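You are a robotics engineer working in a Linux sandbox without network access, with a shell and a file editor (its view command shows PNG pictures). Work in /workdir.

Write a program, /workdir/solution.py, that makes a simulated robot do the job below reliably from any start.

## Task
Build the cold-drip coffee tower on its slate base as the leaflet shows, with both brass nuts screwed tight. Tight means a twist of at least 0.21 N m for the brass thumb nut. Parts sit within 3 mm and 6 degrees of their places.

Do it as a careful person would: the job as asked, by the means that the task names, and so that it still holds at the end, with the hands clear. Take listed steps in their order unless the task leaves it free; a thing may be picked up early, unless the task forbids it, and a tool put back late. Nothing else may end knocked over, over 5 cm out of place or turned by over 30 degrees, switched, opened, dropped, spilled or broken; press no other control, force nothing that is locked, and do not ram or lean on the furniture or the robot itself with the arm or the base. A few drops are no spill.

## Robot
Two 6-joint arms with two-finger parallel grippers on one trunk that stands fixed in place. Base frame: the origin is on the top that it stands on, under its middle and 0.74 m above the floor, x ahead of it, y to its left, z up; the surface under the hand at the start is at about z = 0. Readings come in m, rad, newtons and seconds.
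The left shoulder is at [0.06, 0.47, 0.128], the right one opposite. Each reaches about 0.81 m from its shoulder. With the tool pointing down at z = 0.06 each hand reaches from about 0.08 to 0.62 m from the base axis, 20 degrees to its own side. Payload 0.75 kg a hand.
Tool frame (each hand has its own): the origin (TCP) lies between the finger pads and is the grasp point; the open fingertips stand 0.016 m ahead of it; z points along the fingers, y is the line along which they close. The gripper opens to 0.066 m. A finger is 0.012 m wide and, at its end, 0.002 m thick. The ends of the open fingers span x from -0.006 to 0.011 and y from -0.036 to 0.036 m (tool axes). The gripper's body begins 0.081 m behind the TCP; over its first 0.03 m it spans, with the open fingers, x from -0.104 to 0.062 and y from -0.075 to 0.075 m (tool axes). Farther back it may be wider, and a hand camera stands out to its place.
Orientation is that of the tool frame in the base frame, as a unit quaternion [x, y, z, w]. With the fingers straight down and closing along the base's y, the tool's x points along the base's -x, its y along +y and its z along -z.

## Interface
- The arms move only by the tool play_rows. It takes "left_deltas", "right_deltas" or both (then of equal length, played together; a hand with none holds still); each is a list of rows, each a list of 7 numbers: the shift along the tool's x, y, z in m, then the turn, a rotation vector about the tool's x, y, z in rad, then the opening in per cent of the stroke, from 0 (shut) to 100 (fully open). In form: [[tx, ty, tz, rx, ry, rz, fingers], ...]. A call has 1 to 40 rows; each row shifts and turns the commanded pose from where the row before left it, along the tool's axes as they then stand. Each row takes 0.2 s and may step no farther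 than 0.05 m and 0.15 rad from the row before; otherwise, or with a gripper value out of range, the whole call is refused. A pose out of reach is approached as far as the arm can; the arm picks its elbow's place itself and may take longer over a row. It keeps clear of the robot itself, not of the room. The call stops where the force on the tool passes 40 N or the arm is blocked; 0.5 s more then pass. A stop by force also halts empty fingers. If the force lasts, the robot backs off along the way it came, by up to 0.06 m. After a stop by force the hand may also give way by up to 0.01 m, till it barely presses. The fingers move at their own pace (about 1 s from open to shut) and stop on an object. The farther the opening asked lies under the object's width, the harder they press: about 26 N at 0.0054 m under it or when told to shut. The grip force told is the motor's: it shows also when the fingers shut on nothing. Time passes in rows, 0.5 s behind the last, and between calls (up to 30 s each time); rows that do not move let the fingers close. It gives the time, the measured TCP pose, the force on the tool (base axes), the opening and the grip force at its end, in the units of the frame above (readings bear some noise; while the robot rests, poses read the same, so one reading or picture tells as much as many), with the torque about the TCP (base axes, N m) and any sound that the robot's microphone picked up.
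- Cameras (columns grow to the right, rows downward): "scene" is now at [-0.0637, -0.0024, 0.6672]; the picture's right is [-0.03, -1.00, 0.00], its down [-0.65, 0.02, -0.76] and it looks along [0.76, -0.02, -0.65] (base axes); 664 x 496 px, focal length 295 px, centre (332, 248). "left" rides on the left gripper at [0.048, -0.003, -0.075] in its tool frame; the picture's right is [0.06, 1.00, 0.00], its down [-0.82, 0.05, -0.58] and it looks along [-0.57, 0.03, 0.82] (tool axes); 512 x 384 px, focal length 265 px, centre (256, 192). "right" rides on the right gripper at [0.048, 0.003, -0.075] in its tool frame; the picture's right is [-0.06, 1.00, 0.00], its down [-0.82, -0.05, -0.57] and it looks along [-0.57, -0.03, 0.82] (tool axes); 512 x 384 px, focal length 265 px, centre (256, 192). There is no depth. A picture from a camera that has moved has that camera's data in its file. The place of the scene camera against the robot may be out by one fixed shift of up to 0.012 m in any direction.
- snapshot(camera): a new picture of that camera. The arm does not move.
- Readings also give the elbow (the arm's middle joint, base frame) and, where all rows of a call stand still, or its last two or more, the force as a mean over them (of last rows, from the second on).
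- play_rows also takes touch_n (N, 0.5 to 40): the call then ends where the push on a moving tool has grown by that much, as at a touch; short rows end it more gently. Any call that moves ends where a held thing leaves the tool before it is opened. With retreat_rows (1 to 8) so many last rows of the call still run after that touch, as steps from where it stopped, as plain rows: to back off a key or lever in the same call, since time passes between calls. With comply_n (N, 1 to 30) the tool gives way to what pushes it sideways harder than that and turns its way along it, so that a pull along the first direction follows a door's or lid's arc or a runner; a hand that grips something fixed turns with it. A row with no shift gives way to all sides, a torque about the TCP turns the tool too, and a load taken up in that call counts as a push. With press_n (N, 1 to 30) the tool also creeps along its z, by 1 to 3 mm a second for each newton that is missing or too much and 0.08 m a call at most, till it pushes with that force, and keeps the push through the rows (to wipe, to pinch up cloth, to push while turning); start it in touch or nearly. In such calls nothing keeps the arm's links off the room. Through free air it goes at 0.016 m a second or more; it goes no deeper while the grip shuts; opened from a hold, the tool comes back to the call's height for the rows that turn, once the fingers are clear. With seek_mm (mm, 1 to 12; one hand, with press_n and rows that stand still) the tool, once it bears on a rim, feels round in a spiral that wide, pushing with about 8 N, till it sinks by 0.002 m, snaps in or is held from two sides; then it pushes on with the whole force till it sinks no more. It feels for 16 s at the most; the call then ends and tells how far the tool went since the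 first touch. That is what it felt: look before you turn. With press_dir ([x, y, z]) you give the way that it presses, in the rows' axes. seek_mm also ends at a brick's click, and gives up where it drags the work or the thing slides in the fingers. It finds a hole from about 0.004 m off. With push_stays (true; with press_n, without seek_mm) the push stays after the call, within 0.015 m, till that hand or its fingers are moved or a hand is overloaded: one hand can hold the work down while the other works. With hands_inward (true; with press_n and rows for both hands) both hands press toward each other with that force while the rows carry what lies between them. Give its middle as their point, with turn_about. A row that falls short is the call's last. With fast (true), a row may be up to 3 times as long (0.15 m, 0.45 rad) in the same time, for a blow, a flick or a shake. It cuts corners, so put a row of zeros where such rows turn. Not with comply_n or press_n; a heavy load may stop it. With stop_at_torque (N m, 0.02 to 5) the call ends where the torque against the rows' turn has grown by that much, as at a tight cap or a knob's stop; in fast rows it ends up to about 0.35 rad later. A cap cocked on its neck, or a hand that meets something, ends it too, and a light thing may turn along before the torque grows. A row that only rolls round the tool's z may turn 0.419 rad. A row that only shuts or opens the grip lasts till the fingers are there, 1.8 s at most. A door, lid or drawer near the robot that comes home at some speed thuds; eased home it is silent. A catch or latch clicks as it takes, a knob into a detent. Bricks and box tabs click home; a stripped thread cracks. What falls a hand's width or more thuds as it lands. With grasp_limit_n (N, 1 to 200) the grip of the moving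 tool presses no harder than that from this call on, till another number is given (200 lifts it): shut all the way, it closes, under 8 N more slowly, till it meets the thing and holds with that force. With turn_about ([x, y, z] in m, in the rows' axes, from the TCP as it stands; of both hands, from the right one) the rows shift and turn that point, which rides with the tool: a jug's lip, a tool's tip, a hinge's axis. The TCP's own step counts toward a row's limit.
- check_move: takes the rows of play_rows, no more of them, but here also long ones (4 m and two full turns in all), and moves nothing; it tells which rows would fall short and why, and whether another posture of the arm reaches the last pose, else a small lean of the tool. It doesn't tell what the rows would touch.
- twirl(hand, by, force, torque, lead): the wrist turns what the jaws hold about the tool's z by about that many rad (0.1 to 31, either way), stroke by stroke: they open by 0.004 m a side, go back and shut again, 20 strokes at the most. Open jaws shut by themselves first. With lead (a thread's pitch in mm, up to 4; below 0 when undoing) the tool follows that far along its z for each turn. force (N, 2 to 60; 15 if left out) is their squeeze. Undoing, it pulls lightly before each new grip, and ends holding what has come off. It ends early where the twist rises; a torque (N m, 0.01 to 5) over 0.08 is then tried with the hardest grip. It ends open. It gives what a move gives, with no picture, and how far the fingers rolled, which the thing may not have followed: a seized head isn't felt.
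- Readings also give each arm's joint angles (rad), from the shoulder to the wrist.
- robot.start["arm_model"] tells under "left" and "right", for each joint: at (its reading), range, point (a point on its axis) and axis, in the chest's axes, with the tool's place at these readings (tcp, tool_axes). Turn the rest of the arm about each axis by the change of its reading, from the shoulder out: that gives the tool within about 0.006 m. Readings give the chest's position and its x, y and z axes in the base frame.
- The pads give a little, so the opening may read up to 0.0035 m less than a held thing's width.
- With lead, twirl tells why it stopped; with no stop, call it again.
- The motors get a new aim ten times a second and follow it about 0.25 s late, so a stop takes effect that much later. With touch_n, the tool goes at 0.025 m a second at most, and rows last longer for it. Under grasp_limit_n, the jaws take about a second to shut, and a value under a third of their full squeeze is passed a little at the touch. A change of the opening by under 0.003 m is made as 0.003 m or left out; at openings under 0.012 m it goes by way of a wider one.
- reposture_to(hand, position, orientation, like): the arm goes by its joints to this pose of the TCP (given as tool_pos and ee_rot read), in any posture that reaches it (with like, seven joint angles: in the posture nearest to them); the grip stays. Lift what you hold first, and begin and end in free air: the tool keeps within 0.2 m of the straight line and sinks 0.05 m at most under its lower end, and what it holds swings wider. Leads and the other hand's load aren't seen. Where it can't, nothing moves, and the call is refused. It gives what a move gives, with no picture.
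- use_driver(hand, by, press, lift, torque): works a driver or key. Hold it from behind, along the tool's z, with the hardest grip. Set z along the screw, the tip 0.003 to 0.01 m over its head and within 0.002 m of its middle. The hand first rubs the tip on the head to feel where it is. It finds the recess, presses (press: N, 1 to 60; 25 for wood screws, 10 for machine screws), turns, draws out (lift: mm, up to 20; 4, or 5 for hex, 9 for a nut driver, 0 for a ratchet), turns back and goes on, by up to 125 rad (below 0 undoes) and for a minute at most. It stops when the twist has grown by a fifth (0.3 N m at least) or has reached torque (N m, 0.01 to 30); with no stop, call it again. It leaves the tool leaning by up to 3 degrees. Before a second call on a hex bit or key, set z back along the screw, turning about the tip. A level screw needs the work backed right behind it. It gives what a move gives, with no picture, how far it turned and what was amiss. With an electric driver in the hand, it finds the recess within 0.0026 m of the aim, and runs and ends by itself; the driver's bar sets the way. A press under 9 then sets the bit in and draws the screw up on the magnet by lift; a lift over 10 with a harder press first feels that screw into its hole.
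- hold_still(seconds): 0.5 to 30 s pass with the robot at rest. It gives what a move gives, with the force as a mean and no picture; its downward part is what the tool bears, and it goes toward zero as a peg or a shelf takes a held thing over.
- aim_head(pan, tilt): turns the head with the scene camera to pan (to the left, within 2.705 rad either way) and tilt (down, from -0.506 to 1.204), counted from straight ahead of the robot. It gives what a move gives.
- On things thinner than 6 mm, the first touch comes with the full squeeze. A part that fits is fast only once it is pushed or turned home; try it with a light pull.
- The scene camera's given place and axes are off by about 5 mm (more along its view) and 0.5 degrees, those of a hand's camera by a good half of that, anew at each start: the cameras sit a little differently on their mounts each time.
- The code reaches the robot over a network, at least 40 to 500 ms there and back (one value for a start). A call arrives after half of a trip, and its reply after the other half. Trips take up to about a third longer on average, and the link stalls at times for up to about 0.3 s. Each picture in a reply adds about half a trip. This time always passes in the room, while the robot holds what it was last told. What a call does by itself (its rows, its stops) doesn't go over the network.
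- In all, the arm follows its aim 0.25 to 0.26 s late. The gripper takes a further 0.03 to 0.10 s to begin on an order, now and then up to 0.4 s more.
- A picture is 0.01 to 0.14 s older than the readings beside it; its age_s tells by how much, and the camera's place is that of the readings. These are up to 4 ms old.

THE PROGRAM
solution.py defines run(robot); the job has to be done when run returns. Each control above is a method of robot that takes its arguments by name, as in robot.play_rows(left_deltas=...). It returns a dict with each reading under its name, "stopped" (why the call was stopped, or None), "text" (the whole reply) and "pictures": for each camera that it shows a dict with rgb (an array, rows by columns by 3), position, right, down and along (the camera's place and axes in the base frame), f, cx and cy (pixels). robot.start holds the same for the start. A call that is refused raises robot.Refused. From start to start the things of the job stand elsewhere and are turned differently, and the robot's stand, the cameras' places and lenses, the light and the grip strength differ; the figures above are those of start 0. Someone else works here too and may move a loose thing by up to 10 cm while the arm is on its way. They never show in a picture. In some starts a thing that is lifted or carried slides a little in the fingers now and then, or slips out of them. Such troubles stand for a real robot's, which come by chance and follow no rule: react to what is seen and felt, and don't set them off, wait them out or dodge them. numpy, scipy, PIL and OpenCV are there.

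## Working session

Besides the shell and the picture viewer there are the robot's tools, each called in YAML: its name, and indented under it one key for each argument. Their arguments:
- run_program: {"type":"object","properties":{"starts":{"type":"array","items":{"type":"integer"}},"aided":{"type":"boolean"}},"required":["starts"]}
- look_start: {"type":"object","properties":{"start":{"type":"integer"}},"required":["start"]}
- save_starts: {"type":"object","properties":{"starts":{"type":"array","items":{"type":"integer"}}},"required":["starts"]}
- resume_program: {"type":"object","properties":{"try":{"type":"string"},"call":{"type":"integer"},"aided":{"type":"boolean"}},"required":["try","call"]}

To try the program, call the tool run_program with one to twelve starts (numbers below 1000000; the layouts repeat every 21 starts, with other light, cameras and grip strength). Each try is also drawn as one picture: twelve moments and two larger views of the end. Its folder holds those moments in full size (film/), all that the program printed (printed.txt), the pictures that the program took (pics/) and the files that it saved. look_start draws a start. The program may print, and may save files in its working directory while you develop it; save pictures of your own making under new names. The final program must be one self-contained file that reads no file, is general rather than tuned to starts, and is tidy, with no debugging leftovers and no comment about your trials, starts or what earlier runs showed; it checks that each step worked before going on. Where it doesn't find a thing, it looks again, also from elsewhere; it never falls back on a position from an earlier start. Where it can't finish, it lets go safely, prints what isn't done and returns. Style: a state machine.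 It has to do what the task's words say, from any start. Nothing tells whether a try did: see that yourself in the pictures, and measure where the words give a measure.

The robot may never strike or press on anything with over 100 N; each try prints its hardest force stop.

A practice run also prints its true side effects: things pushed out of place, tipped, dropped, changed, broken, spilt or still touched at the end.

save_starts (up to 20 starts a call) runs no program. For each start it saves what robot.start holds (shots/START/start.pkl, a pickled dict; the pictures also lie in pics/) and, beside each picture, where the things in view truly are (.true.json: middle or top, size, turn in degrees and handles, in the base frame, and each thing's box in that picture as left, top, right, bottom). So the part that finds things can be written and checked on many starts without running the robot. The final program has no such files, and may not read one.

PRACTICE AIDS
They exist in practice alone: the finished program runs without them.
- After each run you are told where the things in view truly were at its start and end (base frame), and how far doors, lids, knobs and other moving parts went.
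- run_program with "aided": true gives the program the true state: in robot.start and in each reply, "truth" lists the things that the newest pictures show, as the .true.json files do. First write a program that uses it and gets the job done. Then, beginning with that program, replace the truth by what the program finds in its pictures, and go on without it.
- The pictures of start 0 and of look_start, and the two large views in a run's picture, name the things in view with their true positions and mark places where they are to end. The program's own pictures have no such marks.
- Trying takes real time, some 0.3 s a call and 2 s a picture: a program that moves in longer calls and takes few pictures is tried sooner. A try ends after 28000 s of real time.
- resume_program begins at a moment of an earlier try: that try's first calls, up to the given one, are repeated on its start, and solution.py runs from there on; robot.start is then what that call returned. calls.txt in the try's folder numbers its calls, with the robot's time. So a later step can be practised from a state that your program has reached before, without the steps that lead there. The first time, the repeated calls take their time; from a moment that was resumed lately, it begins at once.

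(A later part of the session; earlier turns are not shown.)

```bash
cd /workdir; cat src/60_skills* src/70_machine*
```

```text
# ---------------------------------------------------------------- handling things

class Workshop(Bench):
    """Takes, puts and drags."""

    def approach(self, thing, visit):
        """Brings the open jaws round a thing, looking twice on the way."""
        arm, local = visit.arm, inverse(thing.pose) @ visit.pose
        self.travel(arm, backed(visit.pose))
        view = arm.view()
        self.scene.loosen(thing, thing.kind.doubt(1.5))
        self.register(arm, view, thing)
        self.audit(view, thing.centre)
        self.fit(view, [thing], slide=12, reaches=(8, 4, 2))
        arm.glide(backed(thing.pose @ local, 30 * MM))
        self.fit(arm.view(), [thing])
        arm.opening = visit.hold.opening
        for back, within in ((14 * MM, 1.5 * MM), (0, 0.8 * MM)):
            arm.glide(backed(thing.pose @ local, back), 5 * MM)
            arm.settle(backed(thing.pose @ local, back), within=within)

    @staticmethod
    def shut(arm, thing, hold):
        arm.grip(0)
        if not -5 * MM < arm.width - hold.width < 2 * MM:
            raise Setback(f"the jaws missed the {thing.kind.name}")

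    def take(self, part, taking):
        arm = taking.arm
        self.approach(part, taking)
        self.shut(arm, part, taking.hold)
        held = inverse(arm.pose) @ part.pose
        held[1, 3] -= carry(held, (inverse(held) @ frame(PAD))[:3, 3] * part.kind.spine)[1]
        arm.load = part
        self.lay_in_hand(arm, arm.pose @ held)
        arm.glide(shifted(arm.pose, UP * LIFT), 6 * MM)
        self.check_load(arm)

    def lay_in_hand(self, arm, pose):
        """Takes the load to lie at about this pose, give or take what the pads allow."""
        self.scene.put(arm.grasp, arm.tool, arm.pose @ frame(PAD), spread((1.2, 0.5, 1.2), (1.5, 3.5, 1)))
        self.scene.put(arm.load, arm.grasp, pose, spread(0, 0))

    def check_load(self, arm, lookout=None):
        """Looks how the load lies and where the hand is, also through a lookout's camera. Returns the hand's view."""
        view = arm.view()
        self.fit_load(arm, view)
        self.register(arm, view)
        if lookout:
            side_view = lookout.view()
            self.jostle()
            self.register(lookout, side_view)
            self.fit_load(arm, side_view)
        return view

    def fit_load(self, arm, view):
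        """Takes the load to lie about as it did, unless it fits clearly better as slipped."""
        part, before, outcomes = arm.load, self.scene.memory(), []
        for handicap, passes, pose in ((0, 1, arm.pose @ frame(PAD) @ part.local), (0.11, 2, self.slipped(arm, view))):
            self.scene.recall(before)
            for _ in range(passes):
                self.lay_in_hand(arm, pose)
                trace = self.fit(view, [part], reaches=(12, 7, 4, 2))[part]
                pose = part.pose
            outcomes.append((support([trace]) - handicap, self.scene.memory()))
        self.scene.recall(best(outcomes)[0][1])

    def slipped(self, arm, view):
        """The load's pose after the slide and the pivot between the pads that lay it best on the view's edges."""
        part, slides = arm.load, np.arange(-16, 17, 2) * MM
        poses = [arm.pose @ frame(PAD, rot_y(pivot * DEG)) @ frame(-PAD) @ inverse(arm.pose) @ part.pose
                 for pivot in range(-64, 65, 4)]
        search = Search([self.frozen(view)], self.besides(part))
        return best(search.tries(part.kind, poses, lattice(slides, [0], slides) @ arm.pose[:3, :3].T))[0][1].pose

    @staticmethod
    def hold_of(arm, slack):
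        return Hold(inverse(arm.load.pose) @ arm.pose, arm.width + 1 * MM, slack=slack)

    @staticmethod
    def seating(arm, place, near):
        """The tool pose, close to a given one, that has the load at its place."""
        held, pose = inverse(arm.pose) @ arm.load.pose, place.pose
        axes = (inverse(pose) @ near @ held)[:3, :3]
        spin = np.arctan2(axes[1, 0] - axes[0, 1], axes[0, 0] + axes[1, 1])
        if not place.kind.round:
            spin -= wrap(spin, 2 * np.pi / place.kind.folds)
        return pose @ frame(axes=rot_z(spin)) @ inverse(held)

    def put(self, place, putting):
        """Brings the load over a place, lets it down there, feeling round if it sticks, and leaves it."""
        arm, height, lookout = putting.arm, place.sink + 4 * MM, None
        hover = UP * (place.sink + HOVER)
        self.travel(arm, backed(shifted(putting.pose, hover)))
        self.audit(self.check_load(arm), place.centre)
        if norm(step_between(putting.pose, self.seating(arm, place, putting.pose)) / spread(8, 9)) > 1:
            raise Setback(f"the {place.kind.name} has shifted in the hand")
        arm.glide(shifted(self.seating(arm, place, putting.pose), hover))
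        for attempt in range(8):
            if attempt == 1 and place.kind.name != "post":  # a post's flats lie truer on the pads than a camera tells
                lookout = self.post_lookout(arm, place.pose[:3, 3] + hover)
            self.check_load(arm, lookout)
            aside = compass(2.4 * attempt) * 0.6 * MM * np.sqrt(max(0, attempt - 1))
            goal = shifted(self.seating(arm, place, putting.pose), aside)
            left = self.lower(arm, goal, height, place.sink)
            self.jostle()
            if left < min(place.sink / 2, 5 * MM):
                self.check_load(arm)
                left = (arm.load.centre - place.centre)[2]
                if left < 5.5 * MM:
                    return self.leave(arm, place, putting.hold)
            height = min(left + 5 * MM, place.sink + 4 * MM)
            arm.glide(shifted(goal, UP * height), 3 * MM)
        arm.glide(shifted(goal, hover), 4 * MM)
        raise Setback(f"the {place.kind.name} does not go down")

    def lower(self, arm, goal, height, sink):
        """Lets the load down from a height over a tool pose till it rests, and returns the height that is left.

        A wrist that bears down gives way and lets the fingers creep forward, so the aim then draws back.
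        """
        foot = carry(inverse(arm.pose) @ arm.load.pose, UP * arm.load.solid.corners[:, 2].min())
        arm.settle(shifted(goal, UP * height), foot, 0.9 * MM)
        left = wanted = -arm.miss(goal, foot)[2]
        stalls = 0
        while stalls < (3 if left > 1.5 * MM else 1) and left > -3 * MM:
            wanted = min(wanted, left + 2 * MM) - (10 if 12 * MM < left < sink - 28 * MM else 5) * MM
            stuck = stalls == 2
            wanted = max(wanted, left - (6 if stuck else 10) * MM)
            pressed = max(0, (left if stuck else 0) - wanted)
            pose = shifted(goal, UP * wanted - goal[:3, 2] * (0.4, 0.4, 0) * pressed)
            if stuck:
                self.rock(arm, pose, foot)
            else:
                arm.nudge(pose, foot, free=False)
            before, left = left, -arm.miss(goal, foot)[2]
            stalls = max(2 * (arm.press > 13), (stalls + 1) * (before - left < 1 * MM))
            if before - left > 3 * MM:
                arm.learn()
        return left

    @staticmethod
    def rock(arm, pose, foot):
        """Tilts and twists the load a little about its foot, round a tool pose, so that it cannot stay cocked."""
        angle = min(2.5 * DEG, 1 * MM / arm.load.solid.corners[:, 0].max())
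        spins = [angle * np.sin(phase / 4) * (compass(phase) + UP * np.sin(1.5 * phase))
                 for phase in np.linspace(0, 4 * np.pi, 25)]
        arm.trace([nudged(pose @ frame(foot), np.r_[0, 0, 0, spin]) @ frame(-foot) for spin in spins])

    def jostle(self):
        """Allows for the tower having been nudged."""
        self.scene.loosen(self.base, self.base.kind.doubt(1))

    def leave(self, arm, place, hold):
        """Lets go of the load, backs off and looks how it has come to rest."""
        part, arm.load = arm.load, None
        self.scene.put(part, place.parent, place.pose, part.kind.doubt(2))
        self.release(arm, hold.opening)
        view = arm.view()
        self.register(arm, view, part)
        if self.fit(view, [part])[part].support < 0.45:
            self.lose(part)
        return part

    def reseat(self, part, seat, visit):
        """Raises a cocked part just clear of its seat, sets it level and lets it down again."""
        arm = visit.arm
        self.approach(part, visit)
        self.shut(arm, part, visit.hold)
        try:
            arm.load = part
            self.lower(arm, self.seating(arm, seat, arm.pose), seat.sink, seat.sink)
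        finally:
            arm.load = None
        self.release(arm, visit.hold.opening)

    def abandon(self, arm):
        """Lets the load down right where it is, till it rests on something, and lets go."""
        height = arm.load.centre[2]
        self.lower(arm, shifted(arm.pose, -UP * height), height, 0)
        self.lose(arm.load)
        arm.load = None
        self.release(arm, arm.width + 10 * MM)

    def release(self, arm, opening):
        arm.grip(opening)
        self.withdraw(arm, -arm.pose[:3, 2])

    @staticmethod
    def withdraw(arm, direction):
        """Goes straight out of close quarters, as far as the arm reaches."""
        for distance in np.linspace(LOOK_BACK, 10 * MM, 7):
            path = arm.straight(arm.pose, shifted(arm.pose, direction * distance), 6 * MM)
            if path:
                return arm.follow(path)

    def drag(self, visit, course):
        """Sets the shut fingertips into a socket and draws the base along by it. It is then to be found anew."""
        arm, start = visit.arm, self.base.pose
        self.approach(self.base, visit)
        course = carry(self.base.pose @ inverse(start), course)
        self.lose(self.base)
        arm.nudge(shifted(arm.pose, -UP * 8 * MM), TIP, free=False)
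        for _ in range(2):
            arm.shove(UP * 0, 9)
        self.tow(arm, course)
        arm.relax()
        self.withdraw(arm, UP)

    @staticmethod
    def tow(arm, course):
        """Takes the fingertips along a course. Where the waist is too weak, they work in and out to edge it on."""
        floor, side = carry(arm.pose, TIP)[2], 1
        for _ in range(len(course) + 12):
            tip = carry(arm.pose, TIP)
            ahead = (course - tip) * (1, 1, 0)
            nearest = np.linalg.norm(ahead, axis=1).argmin()
            if nearest == len(course) - 1 or norm(ahead[nearest]) > 22 * MM or abs(tip[2] - floor) > 3.3 * MM:
                return
            outward = unit((tip - SHOULDERS[arm.side]) * (1, 1, 0))
            way = unit(ahead[min(nearest + 3, len(course) - 1)])
            if abs(arm.aim[0] - arm.angles[0]) > 0.8 * arm.WAIST_LEAD:
                side = -side if -side * ahead[nearest] @ outward > 4 * MM else side
                way += outward * (side - way @ outward)
            else:
                side = 1 if way @ outward > 0 else -1
            arm.shove(way * min(norm(ahead[-1]) + 5 * MM, 15 * MM), 7 + 2 * max(0, tip[2] - floor) / MM)

    def make_safe(self, arm):
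        """After a setback: finds out whether a load is still there, and takes the hand out of close quarters."""
        part, arm.load = arm.load, None
        arm.grip(0 if part or arm.width < EMPTY else max(arm.opening, arm.width + 10 * MM))
        if part and arm.width < EMPTY:
            self.lose(part)
        else:
            arm.load = part
        if self.room(arm).gaps(arm.angles).min() < 10 * MM:
            self.withdraw(arm, UP if arm.load else -arm.pose[:3, 2])


class Spanner:
    """A hand that turns a nut on its post stroke by stroke, leaning round it."""

    def __init__(self, shop, nut, seat):
        self.shop, self.nut, self.seat = shop, nut, seat
        self.span, self.visit = best_stroke(shop.arms, seat.pose[:3, 3] - UP * seat.thread / 2, shop.besides(nut))
        if self.span < 17 * DEG:
            raise Setback("there is no room to turn the nut")
        self.arm, self.strokes = self.visit.arm, 0
        self.offset = frame(UP * seat.thread / 2 - seat.centre) @ self.visit.pose

    def pose_at(self, angle):
        return frame(self.nut.centre, rot_z(-angle)) @ self.offset

    def follow_thread(self, angle):
        """Takes the nut to sit on its post, as much lower as that turn brings it."""
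        depth = (self.seat.centre - self.nut.centre)[2] + NUT_PITCH * angle / (2 * np.pi)
        pose = shifted(self.seat.pose, -UP * np.clip(depth, -MM, self.seat.thread))
        self.shop.scene.put(self.nut, self.shop.base, pose, spread((0.2, 0.2, 0.5), 0))

    def look(self):
        view = self.arm.view()
        self.shop.jostle()
        self.shop.register(self.arm, view)
        self.shop.fit(view, [self.nut])

    def swing(self, angle, step, drop=0.0, **options):
        """Swings the hand round the nut to an angle, and tells whether it got there."""
        now = self.span / 2 + wrap(heading(self.offset[:, 1]) - heading(self.arm.pose[:, 1]) - self.span / 2)
        angles = np.linspace(now, angle, int(abs(angle - now) / step) + 2)[1:]
        return self.arm.trace([shifted(self.pose_at(a), -UP * drop) for a in angles], **options)

    def take_hold(self, angle):
        self.arm.grip(self.visit.hold.opening)
        self.swing(angle, 8 * DEG)
        self.arm.learn()
        if self.strokes % 4 == 0:
            self.look()
        self.strokes += 1
        self.arm.settle(self.pose_at(angle), PAD, 1.1 * MM)
        self.shop.shut(self.arm, self.nut, self.visit.hold)

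    def run_down(self):
        """One long stroke, which ends where the nut resists. Tells whether it ran free."""
        self.take_hold(0)
        free = self.swing(self.span, 6 * DEG, 2 * MM, stop_at_torque=0.06)
        self.follow_thread(self.span * free)
        return free

    def tighten(self):
        """One short, slow stroke, till the jaws slip round the nut. Tells whether the nut bore the full twist."""
        self.take_hold(self.span - 16 * DEG)
        bore = not self.swing(self.span, 1 * DEG, stop_at_torque=TIGHT + 0.02)
        if bore:
            self.swing(self.span, 1 * DEG, stop_at_torque=0.35)
        return bore

    def screw_home(self):
        """Runs the nut down, tightens it and tells whether it is tight."""
        self.shop.approach(self.nut, self.visit)
        self.follow_thread(0)
        borne = []
        while len(borne) < (9 if sum(borne) > 2 else 33):
            if self.strokes * self.span > 2 * np.pi * 1.7 * self.seat.thread / NUT_PITCH and not borne:
                raise Setback("the nut turns without getting tight")
            borne = [] if self.run_down() else borne + [self.tighten() for _ in range(3)]
        self.shop.release(self.arm, self.visit.hold.opening)
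        self.look()
        return sum(borne) > 1


# ---------------------------------------------------------------- the state machine

State = enum.Enum("State", "DECIDE SURVEY SEARCH SITE HAUL PLAN TAKE PUT SET_DOWN SCREW ACCEPT INSPECT RESEAT "
                           "RECOVER FINISH END")


class Job:
    """Each state is a method that returns the next state. A setback leads to RECOVER, too many of them to FINISH."""
    PATIENCE = 14

    def __init__(self, robot):
        self.robot, self.shop = robot, Workshop(robot)
        self.siting = self.leg = self.way = None
        self.sited = self.cocked = False
        self.tries, self.shunned, self.flaws = 0, [], []

    def run(self):
        state = State.DECIDE
        while state is not State.END and self.tries < 2 * self.PATIENCE:
            try:
                state = getattr(self, state.name.lower())()
            except (Setback, self.robot.Refused) as setback:
                print(f"{state.name}: {setback}")
                self.tries += 1
                state = State.RECOVER
        undone = [f"the {step.kind.name} is not in place" for step in STEPS[len(self.shop.built):]] + self.flaws
        undone += ["the carafe sits cocked"] if self.cocked else []
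        print("Not done: " + "; ".join(undone) if undone else "The tower is built.")

    @property
    def seat(self):
        return Seat(self.shop.base, STEPS[len(self.shop.built)], self.shop.built)

    @property
    def carrier(self):
        return next((arm for arm in self.shop.arms if arm.load), None)

    def planner(self, part):
        return Planner(self.shop.arms, part, self.shop.things, self.shunned)

    def decide(self):
        if self.tries > self.PATIENCE:
            return State.SET_DOWN if self.carrier and self.tries < self.PATIENCE + 5 else State.FINISH
        if len(self.shop.built) == len(STEPS):
            return State.INSPECT
        if not self.shop.base:
            return State.SURVEY
        if self.shop.lost:
            return State.SEARCH
        if self.carrier:
            return State.PUT
        return State.PLAN if self.sited else State.SITE

    def survey(self):
        """Finds all things and calibrates the arms."""
        views = self.shop.survey()
        self.shop.spot(views, False)
        self.shop.spot(views, True)
        for kind in self.shop.missing():
            self.shop.hunt(kind)
        return State.DECIDE

    def search(self):
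        """Finds a thing again that is no longer where it was."""
        if self.shop.base in self.shop.lost:
            self.shop.recover_base()
            self.sited = bool(self.shop.built)
        else:
            part, self.siting = self.shop.lost[0], None
            self.shop.recover_part(part)
            self.shop.hunt(part.kind)
        return State.DECIDE

    def site(self):
        """Weighs whether to haul the base to a better site. Its +x end is taken to be the one ahead or to the left."""
        shop, base = self.shop, self.shop.base
        base.local = frame(base.pose[:3, 3], rot_z(45 * DEG + wrap(base.yaw - 45 * DEG, np.pi)))
        self.siting = self.siting or Siting(shop.arms, shop.besides(base))
        self.leg = self.tries < self.PATIENCE - 3 and self.siting.next_leg(base.pose, 0.5 + 0.25 * self.tries)
        if self.leg:
            return State.HAUL
        self.sited, self.siting, self.tries = True, None, 0
        return State.DECIDE

    def haul(self):
        self.tries += 1
        self.shop.drag(*self.leg)
        return State.DECIDE

    def plan(self):
        """Checks whether the next part is in its seat, and if not, how to bring it there."""
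        seat = self.seat
        parts = self.shop.loose(seat.kind)
        for part in parts:
            if seat.has(part, (0, seat.thread)):
                self.way = Way(part=part, place=seat)
                return State.SCREW if seat.thread else State.ACCEPT
        if not parts:
            self.shop.hunt(seat.kind)
            self.tries += self.PATIENCE // 2
            return State.DECIDE
        ways = [self.planner(part).transfer(part, seat) for part in parts]
        if min(way.cost for way in ways) > 8:
            ways += [self.planner(part).relay(seat) for part in parts]
        ways = [way for way in ways if way.taking] or self.clearing_ways(parts[0])
        if not ways:
            self.shunned.clear()
            self.shop.lose(parts[0])
            raise Setback(f"there is no way to bring the {seat.kind.name}")
        self.way = min(ways, key=lambda way: way.cost)
        self.tries += 1
        return State.TAKE

    def clearing_ways(self, part):
        """A way to move the nearest neighbour that can be moved away from a part, if there is one."""
        shop = self.shop
        near = [thing for thing in shop.besides(part, *shop.built)
                if thing.kind.sink and norm(thing.centre - part.centre) < 0.12]
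        for thing in sorted(near, key=lambda thing: clearance(thing, [part])):
            step = next(step for step in reversed(STEPS) if step.kind is thing.kind)
            way = self.planner(thing).relay(Place(thing.kind, shop.base.pose @ step.local, thing.kind.sink), 0.12)
            if way.taking:
                return [way]
        return []

    def take(self):
        self.shunned.append(self.way.taking.pose)
        self.way.source = Place(self.way.part.kind, self.way.part.pose, 8 * MM)
        self.shop.take(self.way.part, self.way.taking)
        self.shunned.pop()
        self.way.puts = 0
        return State.PUT

    def put(self):
        """Brings the load to its place, as it now lies in the hand, and checks that it sits there."""
        arm, place = self.carrier, self.way.place
        hold = self.shop.hold_of(arm, self.way.taking.hold.slack)
        puttings = self.planner(arm.load).puttings(arm, hold, place)
        putting = cheapest(puttings, extra=lambda visit: visit.swinging(arm.angles))
        self.way.puts += 1
        if not putting or self.way.puts > 3:
            return State.SET_DOWN
        self.shunned.append(putting.pose)
        part = self.shop.put(place, putting)
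        self.shunned.pop()
        if isinstance(place, Seat) and part in self.shop.things and not place.has(part):
            self.shop.lose(part)
        return State.DECIDE

    def set_down(self):
        """Puts the load down on the table."""
        arm = self.carrier
        planner, hold = self.planner(arm.load), self.shop.hold_of(arm, Hold.slack)
        options = [(rest, cost, cheapest(planner.puttings(arm, hold, rest)))
                   for cost, rest in (*planner.rests(), (3.0, self.way.source))]
        options = [(-cost - putting.cost, (rest, putting)) for rest, cost, putting in options if putting]
        if not options:
            raise Setback(f"there is no room to set the {arm.load.kind.name} down")
        _, (rest, putting) = best(options)[0]
        self.shunned.append(putting.pose)
        self.shop.put(rest, putting)
        return State.DECIDE

    def screw(self):
        """Screws the nut home, and checks that it has come down on the shelf and is tight."""
        nut, seat = self.way.part, self.way.place
        tight = Spanner(self.shop, nut, seat).screw_home()
        if not seat.has(nut, (seat.thread, seat.thread)):
            raise Setback("the nut is stuck short of the shelf")
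        if not tight:
            self.flaws.append(f"the jaws slipped on a nut before it bore {TIGHT} N m")
        return State.ACCEPT

    def accept(self):
        self.shop.built.append(self.way.part)
        self.shop.steady()
        self.tries, self.shunned = 0, []
        print(f"The {self.way.part.kind.name} is in place.")
        return State.DECIDE

    def inspect(self):
        """Checks that the work on the tower has not jolted the carafe onto the rim of its shallow recess."""
        shop, number = self.shop, [step.kind.name for step in STEPS].index("carafe")
        self.way = Way(part=shop.built[number], place=Seat(shop.base, STEPS[number], shop.built))
        shop.observe(self.way.part, shop.built[number + 1])
        rise = (self.way.part.centre - self.way.place.centre)[2]
        self.cocked = rise / (3.5 * MM) + angle_between(self.way.part.pose[:3, 2], UP) / (7 * DEG) > 1
        return State.RESEAT if self.cocked else State.FINISH

    def reseat(self):
        self.tries += 3
        visit = self.planner(self.way.part).grasping()
        if not visit:
            raise Setback("there is no room to take hold of the carafe")
        self.shunned.append(visit.pose)
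        self.shop.reseat(self.way.part, self.way.place, visit)
        return State.DECIDE

    def recover(self):
        for arm in self.shop.arms:
            self.shop.make_safe(arm)
        return State.DECIDE

    def finish(self):
        """Leaves the hands empty and clear of the tower."""
        if self.carrier:
            self.shop.abandon(self.carrier)
        for arm in self.shop.arms:
            self.shop.park(arm)
        return State.END


def run(robot):
    Job(robot).run()
```

```bash
cd /workdir; cat src/25_things* src/27_kinds*; cat rp.py harness.py ov.py pics.py lg.sh
```

```text
# ---------------------------------------------------------------- the hand and the things (mm)

def finger(side):
    """One finger in the tool's frame with the jaws shut."""
    near_tip, far_tip, outer_tip = (8.3, 0, 15.8), (-1.5, 0, 15.9), (8.3, 1.55, 15.8)
    far_inner, near_outer = (-18.2, 4.67, -30), (15.3, 18, -20)
    corners = [near_tip, far_tip, outer_tip, (-1.5, 1.55, 15.9), far_inner, near_outer, (-14.4, 18, -20),
               (19, 5, -38), (19, 24, -38), (-26.9, 7, -55), (-26.9, 24, -55), (19, 7, -55), (19, 24, -55)]
    lines = [(near_tip, far_tip), (far_tip, far_inner), (outer_tip, near_outer)]
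    flip = np.array([1, side, 1])
    return Solid([Block(corners * flip, lines * flip), box(*(((-22, 7, -75), (25, 25, -36)) * flip))], halo=1.2 * MM)


def shelf(boss, middle, ends):
    cap, neck = np.linspace(-np.pi / 2, np.pi / 2, 17), np.arcsin(16 / boss)
    bulge = np.linspace(neck, np.pi - neck, 19)
    half = np.vstack([np.column_stack([POST_X + 16 * np.cos(cap), 16 * np.sin(cap)]),
                      np.column_stack([np.cos(bulge), np.sin(bulge)]) * boss])
    holes = [Turned([(r, 0.3), (r, 9.7)], (x, 0)) for x, r in ((0, middle), (-POST_X, ends), (POST_X, ends))]
    return Solid([Slab(np.vstack([half, -half]), 0.3, 9.7)], holes)


def ring_seat(x, y, outer, top):
    return Turned([(outer - 4, 8), (outer, 8), (outer, top), (outer - 4, top), (outer - 4, 8)], (x, y))


def turned(*profile):
    return Solid([Turned(profile)])


FINGERS = {side: finger(side) for side in (1, -1)}
GRIPPER = Solid([box((-25, -72, -100), (25, 72, -71)), box((-26, -26, -222), (26, 26, -100)),
                 box((-104, -23, -134), (-26, 23, -90)), box((38, -13, -92), (62, 13, -72))])

FOREARM_HULL = Solid([box((-42, -42, -40), (42, 42, 330))])

POST_X, BASE_TOP = 65.0, 26.3
BASE = Solid([Slab(rectangle(94.8, 59.7), 1.7, BASE_TOP), box((-75, -40, 0), (75, 40, 2))],
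             [Turned([(28.7, 21), (28.7, BASE_TOP)])]
             + [Slab(rectangle(7.4, 7.4, (x, 0)), 6, BASE_TOP) for x in (-POST_X, POST_X)])
FRAME_BOARD = Solid([Slab(rectangle(139.6, 129.5), 0, 7.8)]
                    + [box((x - half, y - 4, 7.8), (x + half, y + 4, 15.6))
                       for half, x, y in ((72.5, 52, 42), (72.5, 52, -42), (40, -81, -5), (40, -81, -65))])
GLASS_BOARD = Solid([Slab(rectangle(139.6, 129.5), 0, 8)]
                    + [ring_seat(*seat) for seat in
                       ((-98, -5, 22, 28), (0, -5, 25.1, 40.8), (98, -5, 16.9, 37), (0, 85, 28.7, 40.7),
                        (98, 85, 14.1, 21.2), (-98, -90, 21.3, 16), (98, -90, 22, 14.6))])
LEAFLET = Solid([Block([(x, y, z) for x in (-210, 210) for y, z in ((-97, 4), (-93, 0), (50, 261), (46, 265))],
                       [((-210, y, z), (210, y, z)) for y, z in ((46, 265), (-97, 4))]
                       + [((x, 46, 265), (x, -97, 4)) for x in (-210, 210)]),
                 Slab(rectangle(210, 93, (0, 4)), 0, 2),
                 Block([(x, y, z) for x in (-140, 140) for y, z in ((-90, 2), (85, 2), (50, 250))])])

POST = Solid([Slab(rectangle(6.9, 6.9), -18, 0), Slab(rectangle(9.95, 9.95), 0, 99.8),
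              Turned([(7.4, 99.8), (7.4, 179.8), (3.6, 179.8), (3.6, 202), (2, 204)])])
WIDE_SHELF = shelf(33, 25.2, 8.6)
NARROW_SHELF = shelf(23, 13.2, 5)
CARAFE = turned((25.9, 0), (28, 2), (28, 41), (25.6, 48.5), (21.6, 55), (21.6, 62.7), (19.7, 62.7), (19.7, 4))
FUNNEL = turned((8, 0), (17, 12), (17, 15.3), (26.1, 15.3), (26.1, 29.6), (23.2, 29.6), (1.8, 8))
BEAKER = turned((20, 0), (23.5, 5.5), (23.5, 33), (28.8, 33), (28.8, 45.5), (21.7, 45.5), (21.7, 4))
SIEVE = turned((16.8, 0), (20.2, 5.1), (20.2, 30.7), (24.8, 30.7), (24.8, 39.7), (17.8, 39.7), (17.8, 4))
SPREADER = turned((14.4, 0), (16.5, 2.7), (16.5, 7.5), (22.1, 7.5), (22.1, 10), (7.4, 11.3), (7.4, 24))
NUT = turned((4.5, 13), (4.5, 0), (9, 0), (9, 6), (14, 6), (14, 15), (13.3, 18))
DRIPPER = turned((1.8, 0), (3.3, 10.5), (9.3, 12.6), (12.1, 18), (12.1, 28.3), (17.7, 28.3), (17.7, 43.9),
                 (10.8, 43.9), (10.8, 30))
GLOBE = turned((7.3, 0), (9, 2.1), (9, 11.8), (20.3, 14.9), (27.3, 25.2), (28, 34.2), (28, 43.1), (26.7, 51.8),
               (20.4, 63), (20.4, 68), (17.9, 68), (2.2, 15))
STOPPER = turned((15, 0), (17.5, 3), (17.5, 7), (21.9, 7), (21.9, 10), (7.4, 11.7), (7.4, 24.3))


# ---------------------------------------------------------------- kinds of parts and how to hold them

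PAD, TIP = np.array([[3.0, 0.0, 8.0], [8.3, 0.0, 15.8]]) * MM


@dataclass(eq=False)
class Hold:
    local: np.ndarray  # the tool in the part's frame
    width: float
    cost: float = 0.0
    slack: float = 14 * MM

    @property
    def opening(self):
        return min(self.width + self.slack, FULL_OPEN)


def holds(spot, low, high, width, leans, cost=0.0, blind=0.0):
    """Holds across a band between two heights (mm), with the fingertips kept short of its far end.

    It costs blind more where the camera is on the low side and cannot look down on the part.
    """
    found = []
    for lean in np.array(leans) * DEG:
        tips = 2 + 8 * abs(np.cos(lean)) + 5.3 * abs(np.sin(lean))
        height = max((low + high) / 2, low + tips) if abs(lean) < 100 * DEG else min((low + high) / 2, high - tips)
        awkward = (max(0, min(abs(lean), np.pi - abs(lean)) - 35 * DEG) / (45 * DEG)) ** 2
        found += [Hold(frame(np.array([*spot, height]) * MM, tool_axes(0, lean, roll)) @ frame(-PAD), width * MM,
                       cost + awkward + extra) for roll, extra in ((0, blind), (np.pi, 0))]
    return found


def round_holds(low, high, width, cost=0.0):
    leans = (0, 12, 24, 33, 42, 50, 57, 62, 75, 90, 105, 120, 135, 150, 170)
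    return holds((0, 0), low, high, width, leans, cost, 1.2)


def also_snug(wide):
    """These holds, and the same with the jaws barely open, for tight corners."""
    return wide + [Hold(hold.local, hold.width, hold.cost + 0.8, 8 * MM) for hold in wide]


# The nut is turned from deeper between the pads, where the jaws can slip round it without losing it.
NUT_HOLDS = [Hold(shifted(hold.local, (6 * MM * hold.local[0, 2], 0, 0)), hold.width, slack=12 * MM)
             for hold in holds((0, 0), 3, 19, 27.8, (42, 50, 57, 64))]


@dataclass(eq=False)
class Kind:
    name: str
    solid: Solid
    colours: str
    holds: list = ()
    sink: float = 0.0  # how far it goes down into or over what takes it; none for what stays flat on the table
    folds: int = 24  # in how many turns about its z it looks the same; 24 stands for round

    @property
    def round(self):
        return self.folds == 24

    @property
    def rest(self):
        return rot_y(np.pi / 2) if self.name == "post" else np.eye(3)

    @property
    def spine(self):
        """The axis that comes to lie midway between the jaws."""
        return np.eye(3)[0 if self.folds == 2 else 2]

    @property
    def turns(self):
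        return [frame(axes=rot_z(k * 2 * np.pi / self.folds)) for k in range(self.folds)]

    def doubt(self, mm):
        """Standard deviations for the pose of such a thing whose place is known to about that many millimetres."""
        if not self.sink:
            return spread((mm, mm, 0), (0, 0, 0.6 * mm))
        return spread((mm, mm, mm / 2), mm * (1.2 if self.round else 0.5))


KINDS = {kind.name: kind for kind in (
    Kind("base", BASE, "slate", folds=2),
    Kind("frame board", FRAME_BOARD, "birch", folds=1),
    Kind("glassware board", GLASS_BOARD, "birch", folds=1),
    Kind("leaflet", LEAFLET, "china", folds=1),
    Kind("post", POST, "cherry", holds((0, 0), 70, 90, 19.6, (58, 66, 75, 85, 95, 110, 125), blind=4), 19 * MM, 4),
    Kind("wide shelf", WIDE_SHELF, "cherry", holds((-60, 0), -4, 10, 32, (25, 29, 32, 36, 40, 45))
         + holds((-60, 0), -4, 10, 32, (52,), blind=2) + holds((43, 0), -0.5, 10, 32, (10, 20, 30), 0.5), 104 * MM, 2),
    Kind("narrow shelf", NARROW_SHELF, "cherry", holds((-58, 0), -4, 10, 32, (10, 25, 35, 45, 55), 0.3)
         + holds((-35, 0), -0.5, 10, 32, (0, 12, 25, 35, 45)), 24 * MM, 2),
    Kind("carafe", CARAFE, "amber", round_holds(22, 41, 55.8) + round_holds(53, 63, 45.5, 1.5), 6 * MM),
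    Kind("funnel", FUNNEL, "china", round_holds(15, 29.6, 52.2), 18 * MM),
    Kind("beaker", BEAKER, "glass", round_holds(33, 45.5, 57.6), 33 * MM),
    Kind("sieve", SIEVE, "steel black china", round_holds(30.7, 39.7, 49.6), 31 * MM),
    Kind("spreader", SPREADER, "black", round_holds(11.5, 24, 14.8) + round_holds(1, 16, 43.8, 3), 8 * MM),
    Kind("nut", NUT, "brass", also_snug(round_holds(3, 19, 27.8)), 7 * MM),
    Kind("dripper", DRIPPER, "brass", also_snug(round_holds(29, 43.9, 35.4)), 29 * MM),
    Kind("globe", GLOBE, "blue", round_holds(28, 46, 55.4), 12 * MM),
    Kind("stopper", STOPPER, "cherry", round_holds(11.7, 24.3, 14.8) + round_holds(1, 16, 43.8, 3), 7 * MM))}


NUT_TRAVEL, NUT_PITCH, TIGHT = 7.4 * MM, 1.25 * MM, 0.21


class Step:
    """Where a part goes in the base's frame (mm), and the numbers of the earlier steps whose parts take it.

    A nut is set on higher up, from where it is screwed home.
    """

    def __init__(self, name, x, z, *under):
        self.kind, self.home, self.under = KINDS[name], frame((x * MM, 0, z * MM)), under
        self.thread = NUT_TRAVEL if name == "nut" else 0.0
        self.local = shifted(self.home, UP * self.thread)
        self.play = self.kind.doubt(0.2 if name in ("post", "nut") else 1)


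# The leaflet's order.
STEPS = [Step("post", POST_X, 26.2), Step("post", -POST_X, 26.2), Step("carafe", 0, 20.8), Step("funnel", 0, 68.2, 2),
         Step("wide shelf", 0, 126.8, 0, 1), Step("beaker", 0, 105.2, 4), Step("sieve", 0, 121, 5),
         Step("spreader", 0, 153.9, 6), Step("narrow shelf", 0, 206.8, 0, 1), Step("nut", POST_X, 216.6, 0),
         Step("nut", -POST_X, 216.6, 1), Step("dripper", 0, 189, 8), Step("globe", 0, 221, 11),
         Step("stopper", 0, 281.8, 12)]


# replay robot: feeds recorded replies to changed code
import os,sys; sys.path.insert(0,'/workdir'); os.makedirs('/tmp/rp',exist_ok=True)
from harness import *
from vis import draw
import glob
def record(run,s):
    d='/workdir/runs/%03d_start%d/'%(run,s); st,rec=pickle.load(open(d+'rec.pkl','rb')); P=iter(sorted(glob.glob(d+'pics/*.png'),key=lambda f:int(os.path.basename(f).split('_')[0]))[3:])
    for _,_,r in rec:
        for c,p in r['pictures'].items():
            f=next(P); assert c in f
            if p['rgb'] is None: p['rgb']=f
    return st,rec
def at_view(run,s,n):
    "bench, arm, view as they were when picture n was taken"
    rb=Replay(run,s); b=load(rb,'/workdir/runs/%03d_start%d/st/v%d.pkl'%(run,s,n)); _,k,r=rb.rec[H.calls-1]; arm=[a for a in b.arms if a.side==k['camera']][0]; rb.i=H.calls
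    return b,arm,View(decode(r)['pictures'][arm.side],arm.camera)
def decode(r): return {**r,'pictures':{c:{**p,'rgb':cv2.imread(p['rgb'])[...,::-1] if isinstance(p['rgb'],str) else cv2.imdecode(p['rgb'],1)} for c,p in r['pictures'].items()}}
class Replay:
    class Refused(Exception): pass
    def __init__(s,run,start,at=0): s.start,s.rec=record(run,start); s.i=at
    def snapshot(s,camera):
        while s.rec[s.i][0]!='snapshot' or s.rec[s.i][1]['camera']!=camera: s.i+=1
        s.i+=1; return decode(s.rec[s.i-1][2])
    def play_rows(s,**k):
        j=s.i
        while j<len(s.rec) and s.rec[j][0]!='snapshot': j+=1
        j-=1
        while s.rec[j][0]=='snapshot': j-=1
        return s.rec[j][2]
    aim_head=hold_still=play_rows
def surveyed(run,s):
    SEEN.clear(); H.calls=H.n=0; cwd=os.getcwd(); os.chdir('/tmp/rp')
    b=Bench(Spy(Replay(run,s))); H.bench=b; watch(); v=b.survey(); os.chdir(cwd); return b,v
# development harness: logs calls, fits and truth
import sys,os,time,traceback,gzip
import sol
from aid import *
np.set_printoptions(precision=1,suppress=True,linewidth=200)
class H: end=time.time()+8500; f=None; n=0; truth=[]; tag=''; calls=0; t=0; bench=None; last=None
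def log(*a):
    if H.f is None: H.f=open('log.txt','w')
    print('%4d'%H.calls,*a,file=H.f,flush=True)
class Spy:
    def __init__(s,rb): s.rb=rb; s.start=rb.start; s.Refused=rb.Refused; s.rec=[]; H.truth=rb.start.get('truth') or []
    def __getattr__(s,name):
        def call(**k):
            if time.time()>H.end: raise Abort
            r=getattr(s.rb,name)(**k); H.calls+=1; H.t=r.get('time_s',H.t)
            if r.get('truth') and r.get('pictures'): H.truth=r['truth']; watch()
            if r.get('pictures'): H.n+=1
            s.rec.append((name,k,{**r,'pictures':{c:{**p,'rgb':None} for c,p in (r.get('pictures') or {}).items()}}))
            ex=[l for l in r['text'].split('\n') if not l.startswith(('left_','right_','time','chest','head','left joints','right joints','truth','taken','stops so'))]
            if ex and name!='snapshot': log('  !',name,ex)
            return r
        return call
    def save(s): pickle.dump((s.start,s.rec),open('rec.pkl','wb'))
def things(): 
    t=H.truth; return t['things'] if isinstance(t,dict) else t
SEEN=[]
def watch():
    used=[]
    for t in sorted([t for t in things() if kind_name(t['name']) and 'centre' in t],key=lambda t:min([norm(np.subtract(t['centre'],o['centre'])) for o in SEEN if o['name']==t['name']],default=9)):
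        same=[o for o in SEEN if o['name']==t['name']]; c=[o for o in same if not any(o is u for u in used)]
        o=min(c,key=lambda o:norm(np.subtract(t['centre'],o['centre'])),default=None); d=norm(np.subtract(t['centre'],o['centre'])) if o else 9
        if d>.015 and len(same)<1+(kind_name(t['name']) in('nut','post')): o=dict(t); o['c0']=t['centre'],t.get('tilt'); SEEN.append(o); d=0
        if o is None: continue
        used.append(o); o.update(t)
        held=H.bench and any(a.load and a.load.kind.name==kind_name(t['name']) for a in H.bench.arms)
        if norm(np.subtract(t['centre'],o['c0'][0]))>.004 or abs(t.get('tilt',0)-(o['c0'][1] or 0))>6:
            if not held: log('  TRUTH MOVED',t['name'],o['c0'],'->',t['centre'],t.get('tilt'))
            o['c0']=t['centre'],t.get('tilt')
def gauge():
    b=H.bench; T=[]
    for n in ('frame board','glassware board'):
        T+=[(np.array(o['centre'][:2]),t.pose[:2,3]) for o in SEEN if kind_name(o['name'])==n for t in b.things if t.kind.name==n]
    if len(T)<2: return np.eye(4)
    a=heading(T[1][0]-T[0][0])-heading(T[1][1]-T[0][1]); R=rot_z(a); return frame(np.r_[(T[0][0]+T[1][0])/2,0]-R@np.r_[(T[0][1]+T[1][1])/2,0],R)
def truth_of(b):
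    c=[t for t in SEEN if kind_name(t['name'])==b.kind.name]
    return min(c,key=lambda t:norm(t['centre']-b.centre)) if c else None
def say(b):
    t=truth_of(b); tilt=angle_between(b.pose[:3,2],UP)/DEG
    return '%s tilt %.1f'%(b.kind.name,tilt)+(' err %s ttilt %s'%((carry(gauge(),b.centre)-t['centre'])*1e3,t['tilt']) if t else ' at %s'%(b.centre*1e3))
def overlay(view,traces):
    if not hasattr(view,'m'): view.m=np.ascontiguousarray((255*(view.rgb/255.)**.7).astype(np.uint8)); view.n=H.n; cv2.putText(view.m,'%d %s'%(H.n,H.tag),(3,14),0,0.5,(255,255,0),1)
    for t in traces:
        for p,b in zip(np.round(t.pixels).astype(int),t.border):
            if 0<=p[0]<view.m.shape[1] and 0<=p[1]<view.m.shape[0]: view.m[p[1],p[0]]=(0,255,0) if b else (255,0,255)
    os.makedirs('o',exist_ok=True); cv2.imwrite('o/%03d.jpg'%view.n,view.m[...,::-1],[1,95,cv2.IMWRITE_JPEG_SAMPLING_FACTOR,0x111111])
def wrap_(cls,name,after=None,before=None):
    f=getattr(cls,name)
    def g(s,*a,**k):
        if before: before(s,*a,**k)
        r=f(s,*a,**k)
        if after: after(s,r,*a,**k)
        return r
    setattr(cls,name,g)
def after_fit(s,r,view,bodies,**k):
    arm=next((a for a in s.arms if a.load),s.arms[0])
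    overlay(view,r.values()); main=[b for b in bodies if hasattr(b,'kind') and (len(bodies)<3 or b.kind.name=='base') and r[b].length>20]
    ln=sum(t.length for t in r.values())
    log('fit',H.n,'sup %.2f len %d'%(sum(t.length*t.support for t in r.values())/(ln+1e-9),ln),*['| %.2f %s'%(r[b].support,say(b)) for b in main], *(['grasp'+' SIDE'*(view.camera is not arm.camera),step_between(frame(PAD),arm.grasp.local)/spread(1,1)] if bodies==[arm.load] else []))
wrap_(Bench,'fit',after_fit)
wrap_(Arm,'grip',lambda s,r,o,**k:log('grip %.1f -> %.1f force %.1f'%(o*1e3,s.width*1e3,s.reply[s.side+'_finger_force'])))
def an(s,r,pose,tip,free=True): log('   nudge' if free else '   LOWER','miss',s.miss(pose,tip)/spread(1,1),'z %.1f'%(carry(s.pose,tip)[2]*1e3),'F',np.array(s.reply[s.side+'_force']),'lead',(s.aim-s.angles)*1e3)
wrap_(Arm,'nudge',an)
wrap_(Arm,'shove',lambda s,r,*a:log('   shove tip',carry(s.pose,TIP)*1e3,'F',np.array(s.reply[s.side+'_force']),'lead',(s.aim-s.angles)[:3]*1e3))
def guarded(f):
    def run(robot):
        spy=Spy(robot)
        try: f(spy)
        except Abort: print('aborted')
        except Exception: log(traceback.format_exc()); print(traceback.format_exc()[-300:])
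        finally: spy.save()
    return run
# ---- state pickles for resume_program
def _ids(robot):
    d={'robot':robot,'GRIPPER':GRIPPER,**{'F%d'%k:v for k,v in FINGERS.items()}}
    for n,k in KINDS.items(): d['K'+n]=k; d['S'+n]=k.solid
    return d
def dump(o,name):
    ids={id(v):k for k,v in _ids(o.robot).items()}
    class P(pickle.Pickler):
        def persistent_id(s,o): return ids.get(id(o))
    os.makedirs('st',exist_ok=True); P(gzip.open('st/%s.pkl'%name,'wb',1)).dump((o,H.calls,H.n,SEEN))
def load(robot,path):
    ids=_ids(robot)
    class U(pickle.Unpickler):
        def persistent_load(s,k): return ids[k]
    o,H.calls,H.n,SEEN[:]=U(gzip.open(path,'rb')).load(); H.bench=getattr(o,'shop',o)
    return o
Visit.__getstate__=lambda s:{k:v for k,v in s.__dict__.items() if k!='stages'}
Planner.__getstate__=lambda s:{**s.__dict__,'known_takings':{}}
Place.__getstate__=lambda s:{**s.__dict__,'puttings':{}}
class Abort(Exception): pass
def hooks(limit=8,until=99):
    H.setbacks=0
    def pr(m):
        log('PRINT',m)
        if 'in place.' not in m: print('%d'%H.calls,m[:100]); H.setbacks+=1
        if H.setbacks>limit: raise Abort
    sol.print=pr
    wrap_(Arm,'view',lambda s,r:dump(H.bench,'v%d'%H.n))
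    for st in State:
        if st.name not in('END','DECIDE','ACCEPT'):
            def bf(j,n=st.name):
                k=len(j.shop.built); H.tag='%s %s'%(n,STEPS[k].kind.name if k<14 else ''); log('=====',H.tag,'pic',H.n,'t %d cpu %d'%(H.t,time.process_time())); dump(j,'j%d'%H.calls)
                if k>=until: raise Abort
                if n=='TAKE': log('WAY',say(j.way.part),j.way.taking.arm.side,'%.1f'%j.way.cost,desc(j.way.taking),type(j.way.place).__name__)
                if n=='HAUL': log('LEG',j.leg[0].arm.side,j.leg[1][0][:2]*1e3,j.leg[1][-1][:2]*1e3,'base',j.shop.base.pose[:2,3]*1e3,round(j.shop.base.yaw/DEG))
            wrap_(Job,st.name.lower(),before=bf)
    wrap_(Job,'accept',before=lambda j:log('ACCEPT',say(j.way.part),'miss',(j.way.part.centre-j.seat.centre)*1e3,'true miss',rel(j.way.part,STEPS[len(j.shop.built)])))
    wrap_(Workshop,'put',before=lambda s,p,v:log('PUTTING',desc(v)))
    wrap_(Bench,'post_lookout',lambda s,r,a,p:log('LOOKOUT',r and (unit(r.camera.pose[:3,3]-p)@a.pose[:3,1]).round(2),r and unit(r.camera.pose[:3,3]-p)[2].round(2)))
    wrap_(Search,'parts',lambda s,r,k,t:[log('found %.2f'%m,say(x),len(s.views)) for m,x in r])
    wrap_(Search,'examine',lambda s,r,k,c,y,t:len(s.views)<3 and log('examined %.2f'%r[0],say(r[1])))
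    wrap_(Search,'near',lambda s,r,p:log('near %.2f'%r[0],say(r[1])))
    wrap_(Search,'sweep',lambda s,r,k:log('sweep',k.name,'%.2f'%r[0]))
    A=[]
    wrap_(Search,'judged',lambda s,r,t:len(s.views)==1 and A.append('%s %.2f'%(t.kind.name,r[0])))
    f=Bench.audit
    def audit(s,v,p):
        A.clear()
        try: f(s,v,p)
        finally: log('audit',H.n,*A)
    Bench.audit=audit
    f2=Workshop.rock
    def rock(arm,pose,foot): f2(arm,pose,foot); log('   ROCK','miss',arm.miss(pose,foot)/spread(1,1),'z %.1f'%(carry(arm.pose,foot)[2]*1e3),'F',np.array(arm.reply[arm.side+'_force']))
    Workshop.rock=staticmethod(rock)
    wrap_(Bench,'observe',lambda s,r,p,q:log('OBSERVED',say(p),say(q),'rise %.1f'%(1e3*(p.pose[2,3]-STEPS[2].home[2,3]))))
    wrap_(Bench,'lose',before=lambda s,t:log('LOSE',say(t)))
    wrap_(Arm,'trace',lambda s,r,p,**k:k and log('   stroke',len(p),r,'Tz %.2f w %.1f'%(s.reply[s.side+'_wrist_torque'][2],s.width*1e3),'F',np.array(s.reply[s.side+'_force']),'z %.1f'%(s.pose[2,3]*1e3)))
def rel(p,step):
    t,b=truth_of(p),truth_of(H.bench.base)
    if not t or not b: return None
    y=b['yaw']*DEG; y+=np.pi*(np.cos(y-H.bench.base.yaw)<0)
    return (t['centre']-carry(frame(np.r_[b['centre'][:2],0],rot_z(y))@step.home,p.solid.centre))*1e3
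def resumed(robot,*runs):
    "the Job pickled at the moment that this try was resumed from"
    import glob
    key=lambda r:np.r_[r['left_tool_pos'],r['right_tool_pos']]; c=[]
    for run in runs:
        for d in glob.glob('/workdir/runs/%03d_*'%run):
            st,rec=pickle.load(open(d+'/rec.pkl','rb')); ns=sorted(int(f[1:-4]) for f in os.listdir(d+'/st') if f[0]=='j')
            c+=[(norm(key([r for r in [st]+[x[2] for x in rec[:n-ns[0]]] if 'left_tool_pos' in r][-1])-key(robot.start)),d+'/st/j%d.pkl'%n) for n in ns[1:]]
    d,p=min(c); j=load(robot,p); log('RESUMED',p,d); dump(j,'j%d'%H.calls)
    return j
import sys,glob,cv2
from sheet import sheet
d=glob.glob('runs/%03d_start%s'%(int(sys.argv[1]),sys.argv[2]))[0]
ims=[cv2.imread(d+'/o/%03d.jpg'%i) for i in eval(sys.argv[3])]
sheet([m[...,::-1] for m in ims if m is not None],cols=int(sys.argv[4]) if len(sys.argv)>4 else 3,scale=float(sys.argv[5]) if len(sys.argv)>5 else 1)
# contact sheet of a run's own pictures: python3 pics.py RUN START "[file numbers]" cols scale
import sys,glob,json,cv2,numpy as np
from sheet import sheet
run,s=int(sys.argv[1]),int(sys.argv[2]); fs=[f for n in eval(sys.argv[3]) for f in glob.glob('/workdir/runs/%03d_start%d/pics/%03d_*.png'%(run,s,n))]
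def im(f):
    m=cv2.imread(f)[...,::-1]; j=json.load(open(f[:-3]+'json')); m=(255*(m/255.)**.75).astype(np.uint8)
    return np.ascontiguousarray(m[::-1,::-1] if j['down'][2]>0 else m)
sheet([im(f) for f in fs],'v/a.png',int(sys.argv[4]),float(sys.argv[5]),[f.split('/')[-1][:-4] for f in fs])
#!/bin/bash
# lg.sh RUN START FROM TO [exclude-regex] [width]
awk -v a=$3 -v b=$4 '$1>=a && $1<=b' runs/$(printf %03d $1)_start$2/log.txt | grep -Ev "${5:-xxxx}" | sed 's/  */ /g' | cut -c1-${6:-170}
```

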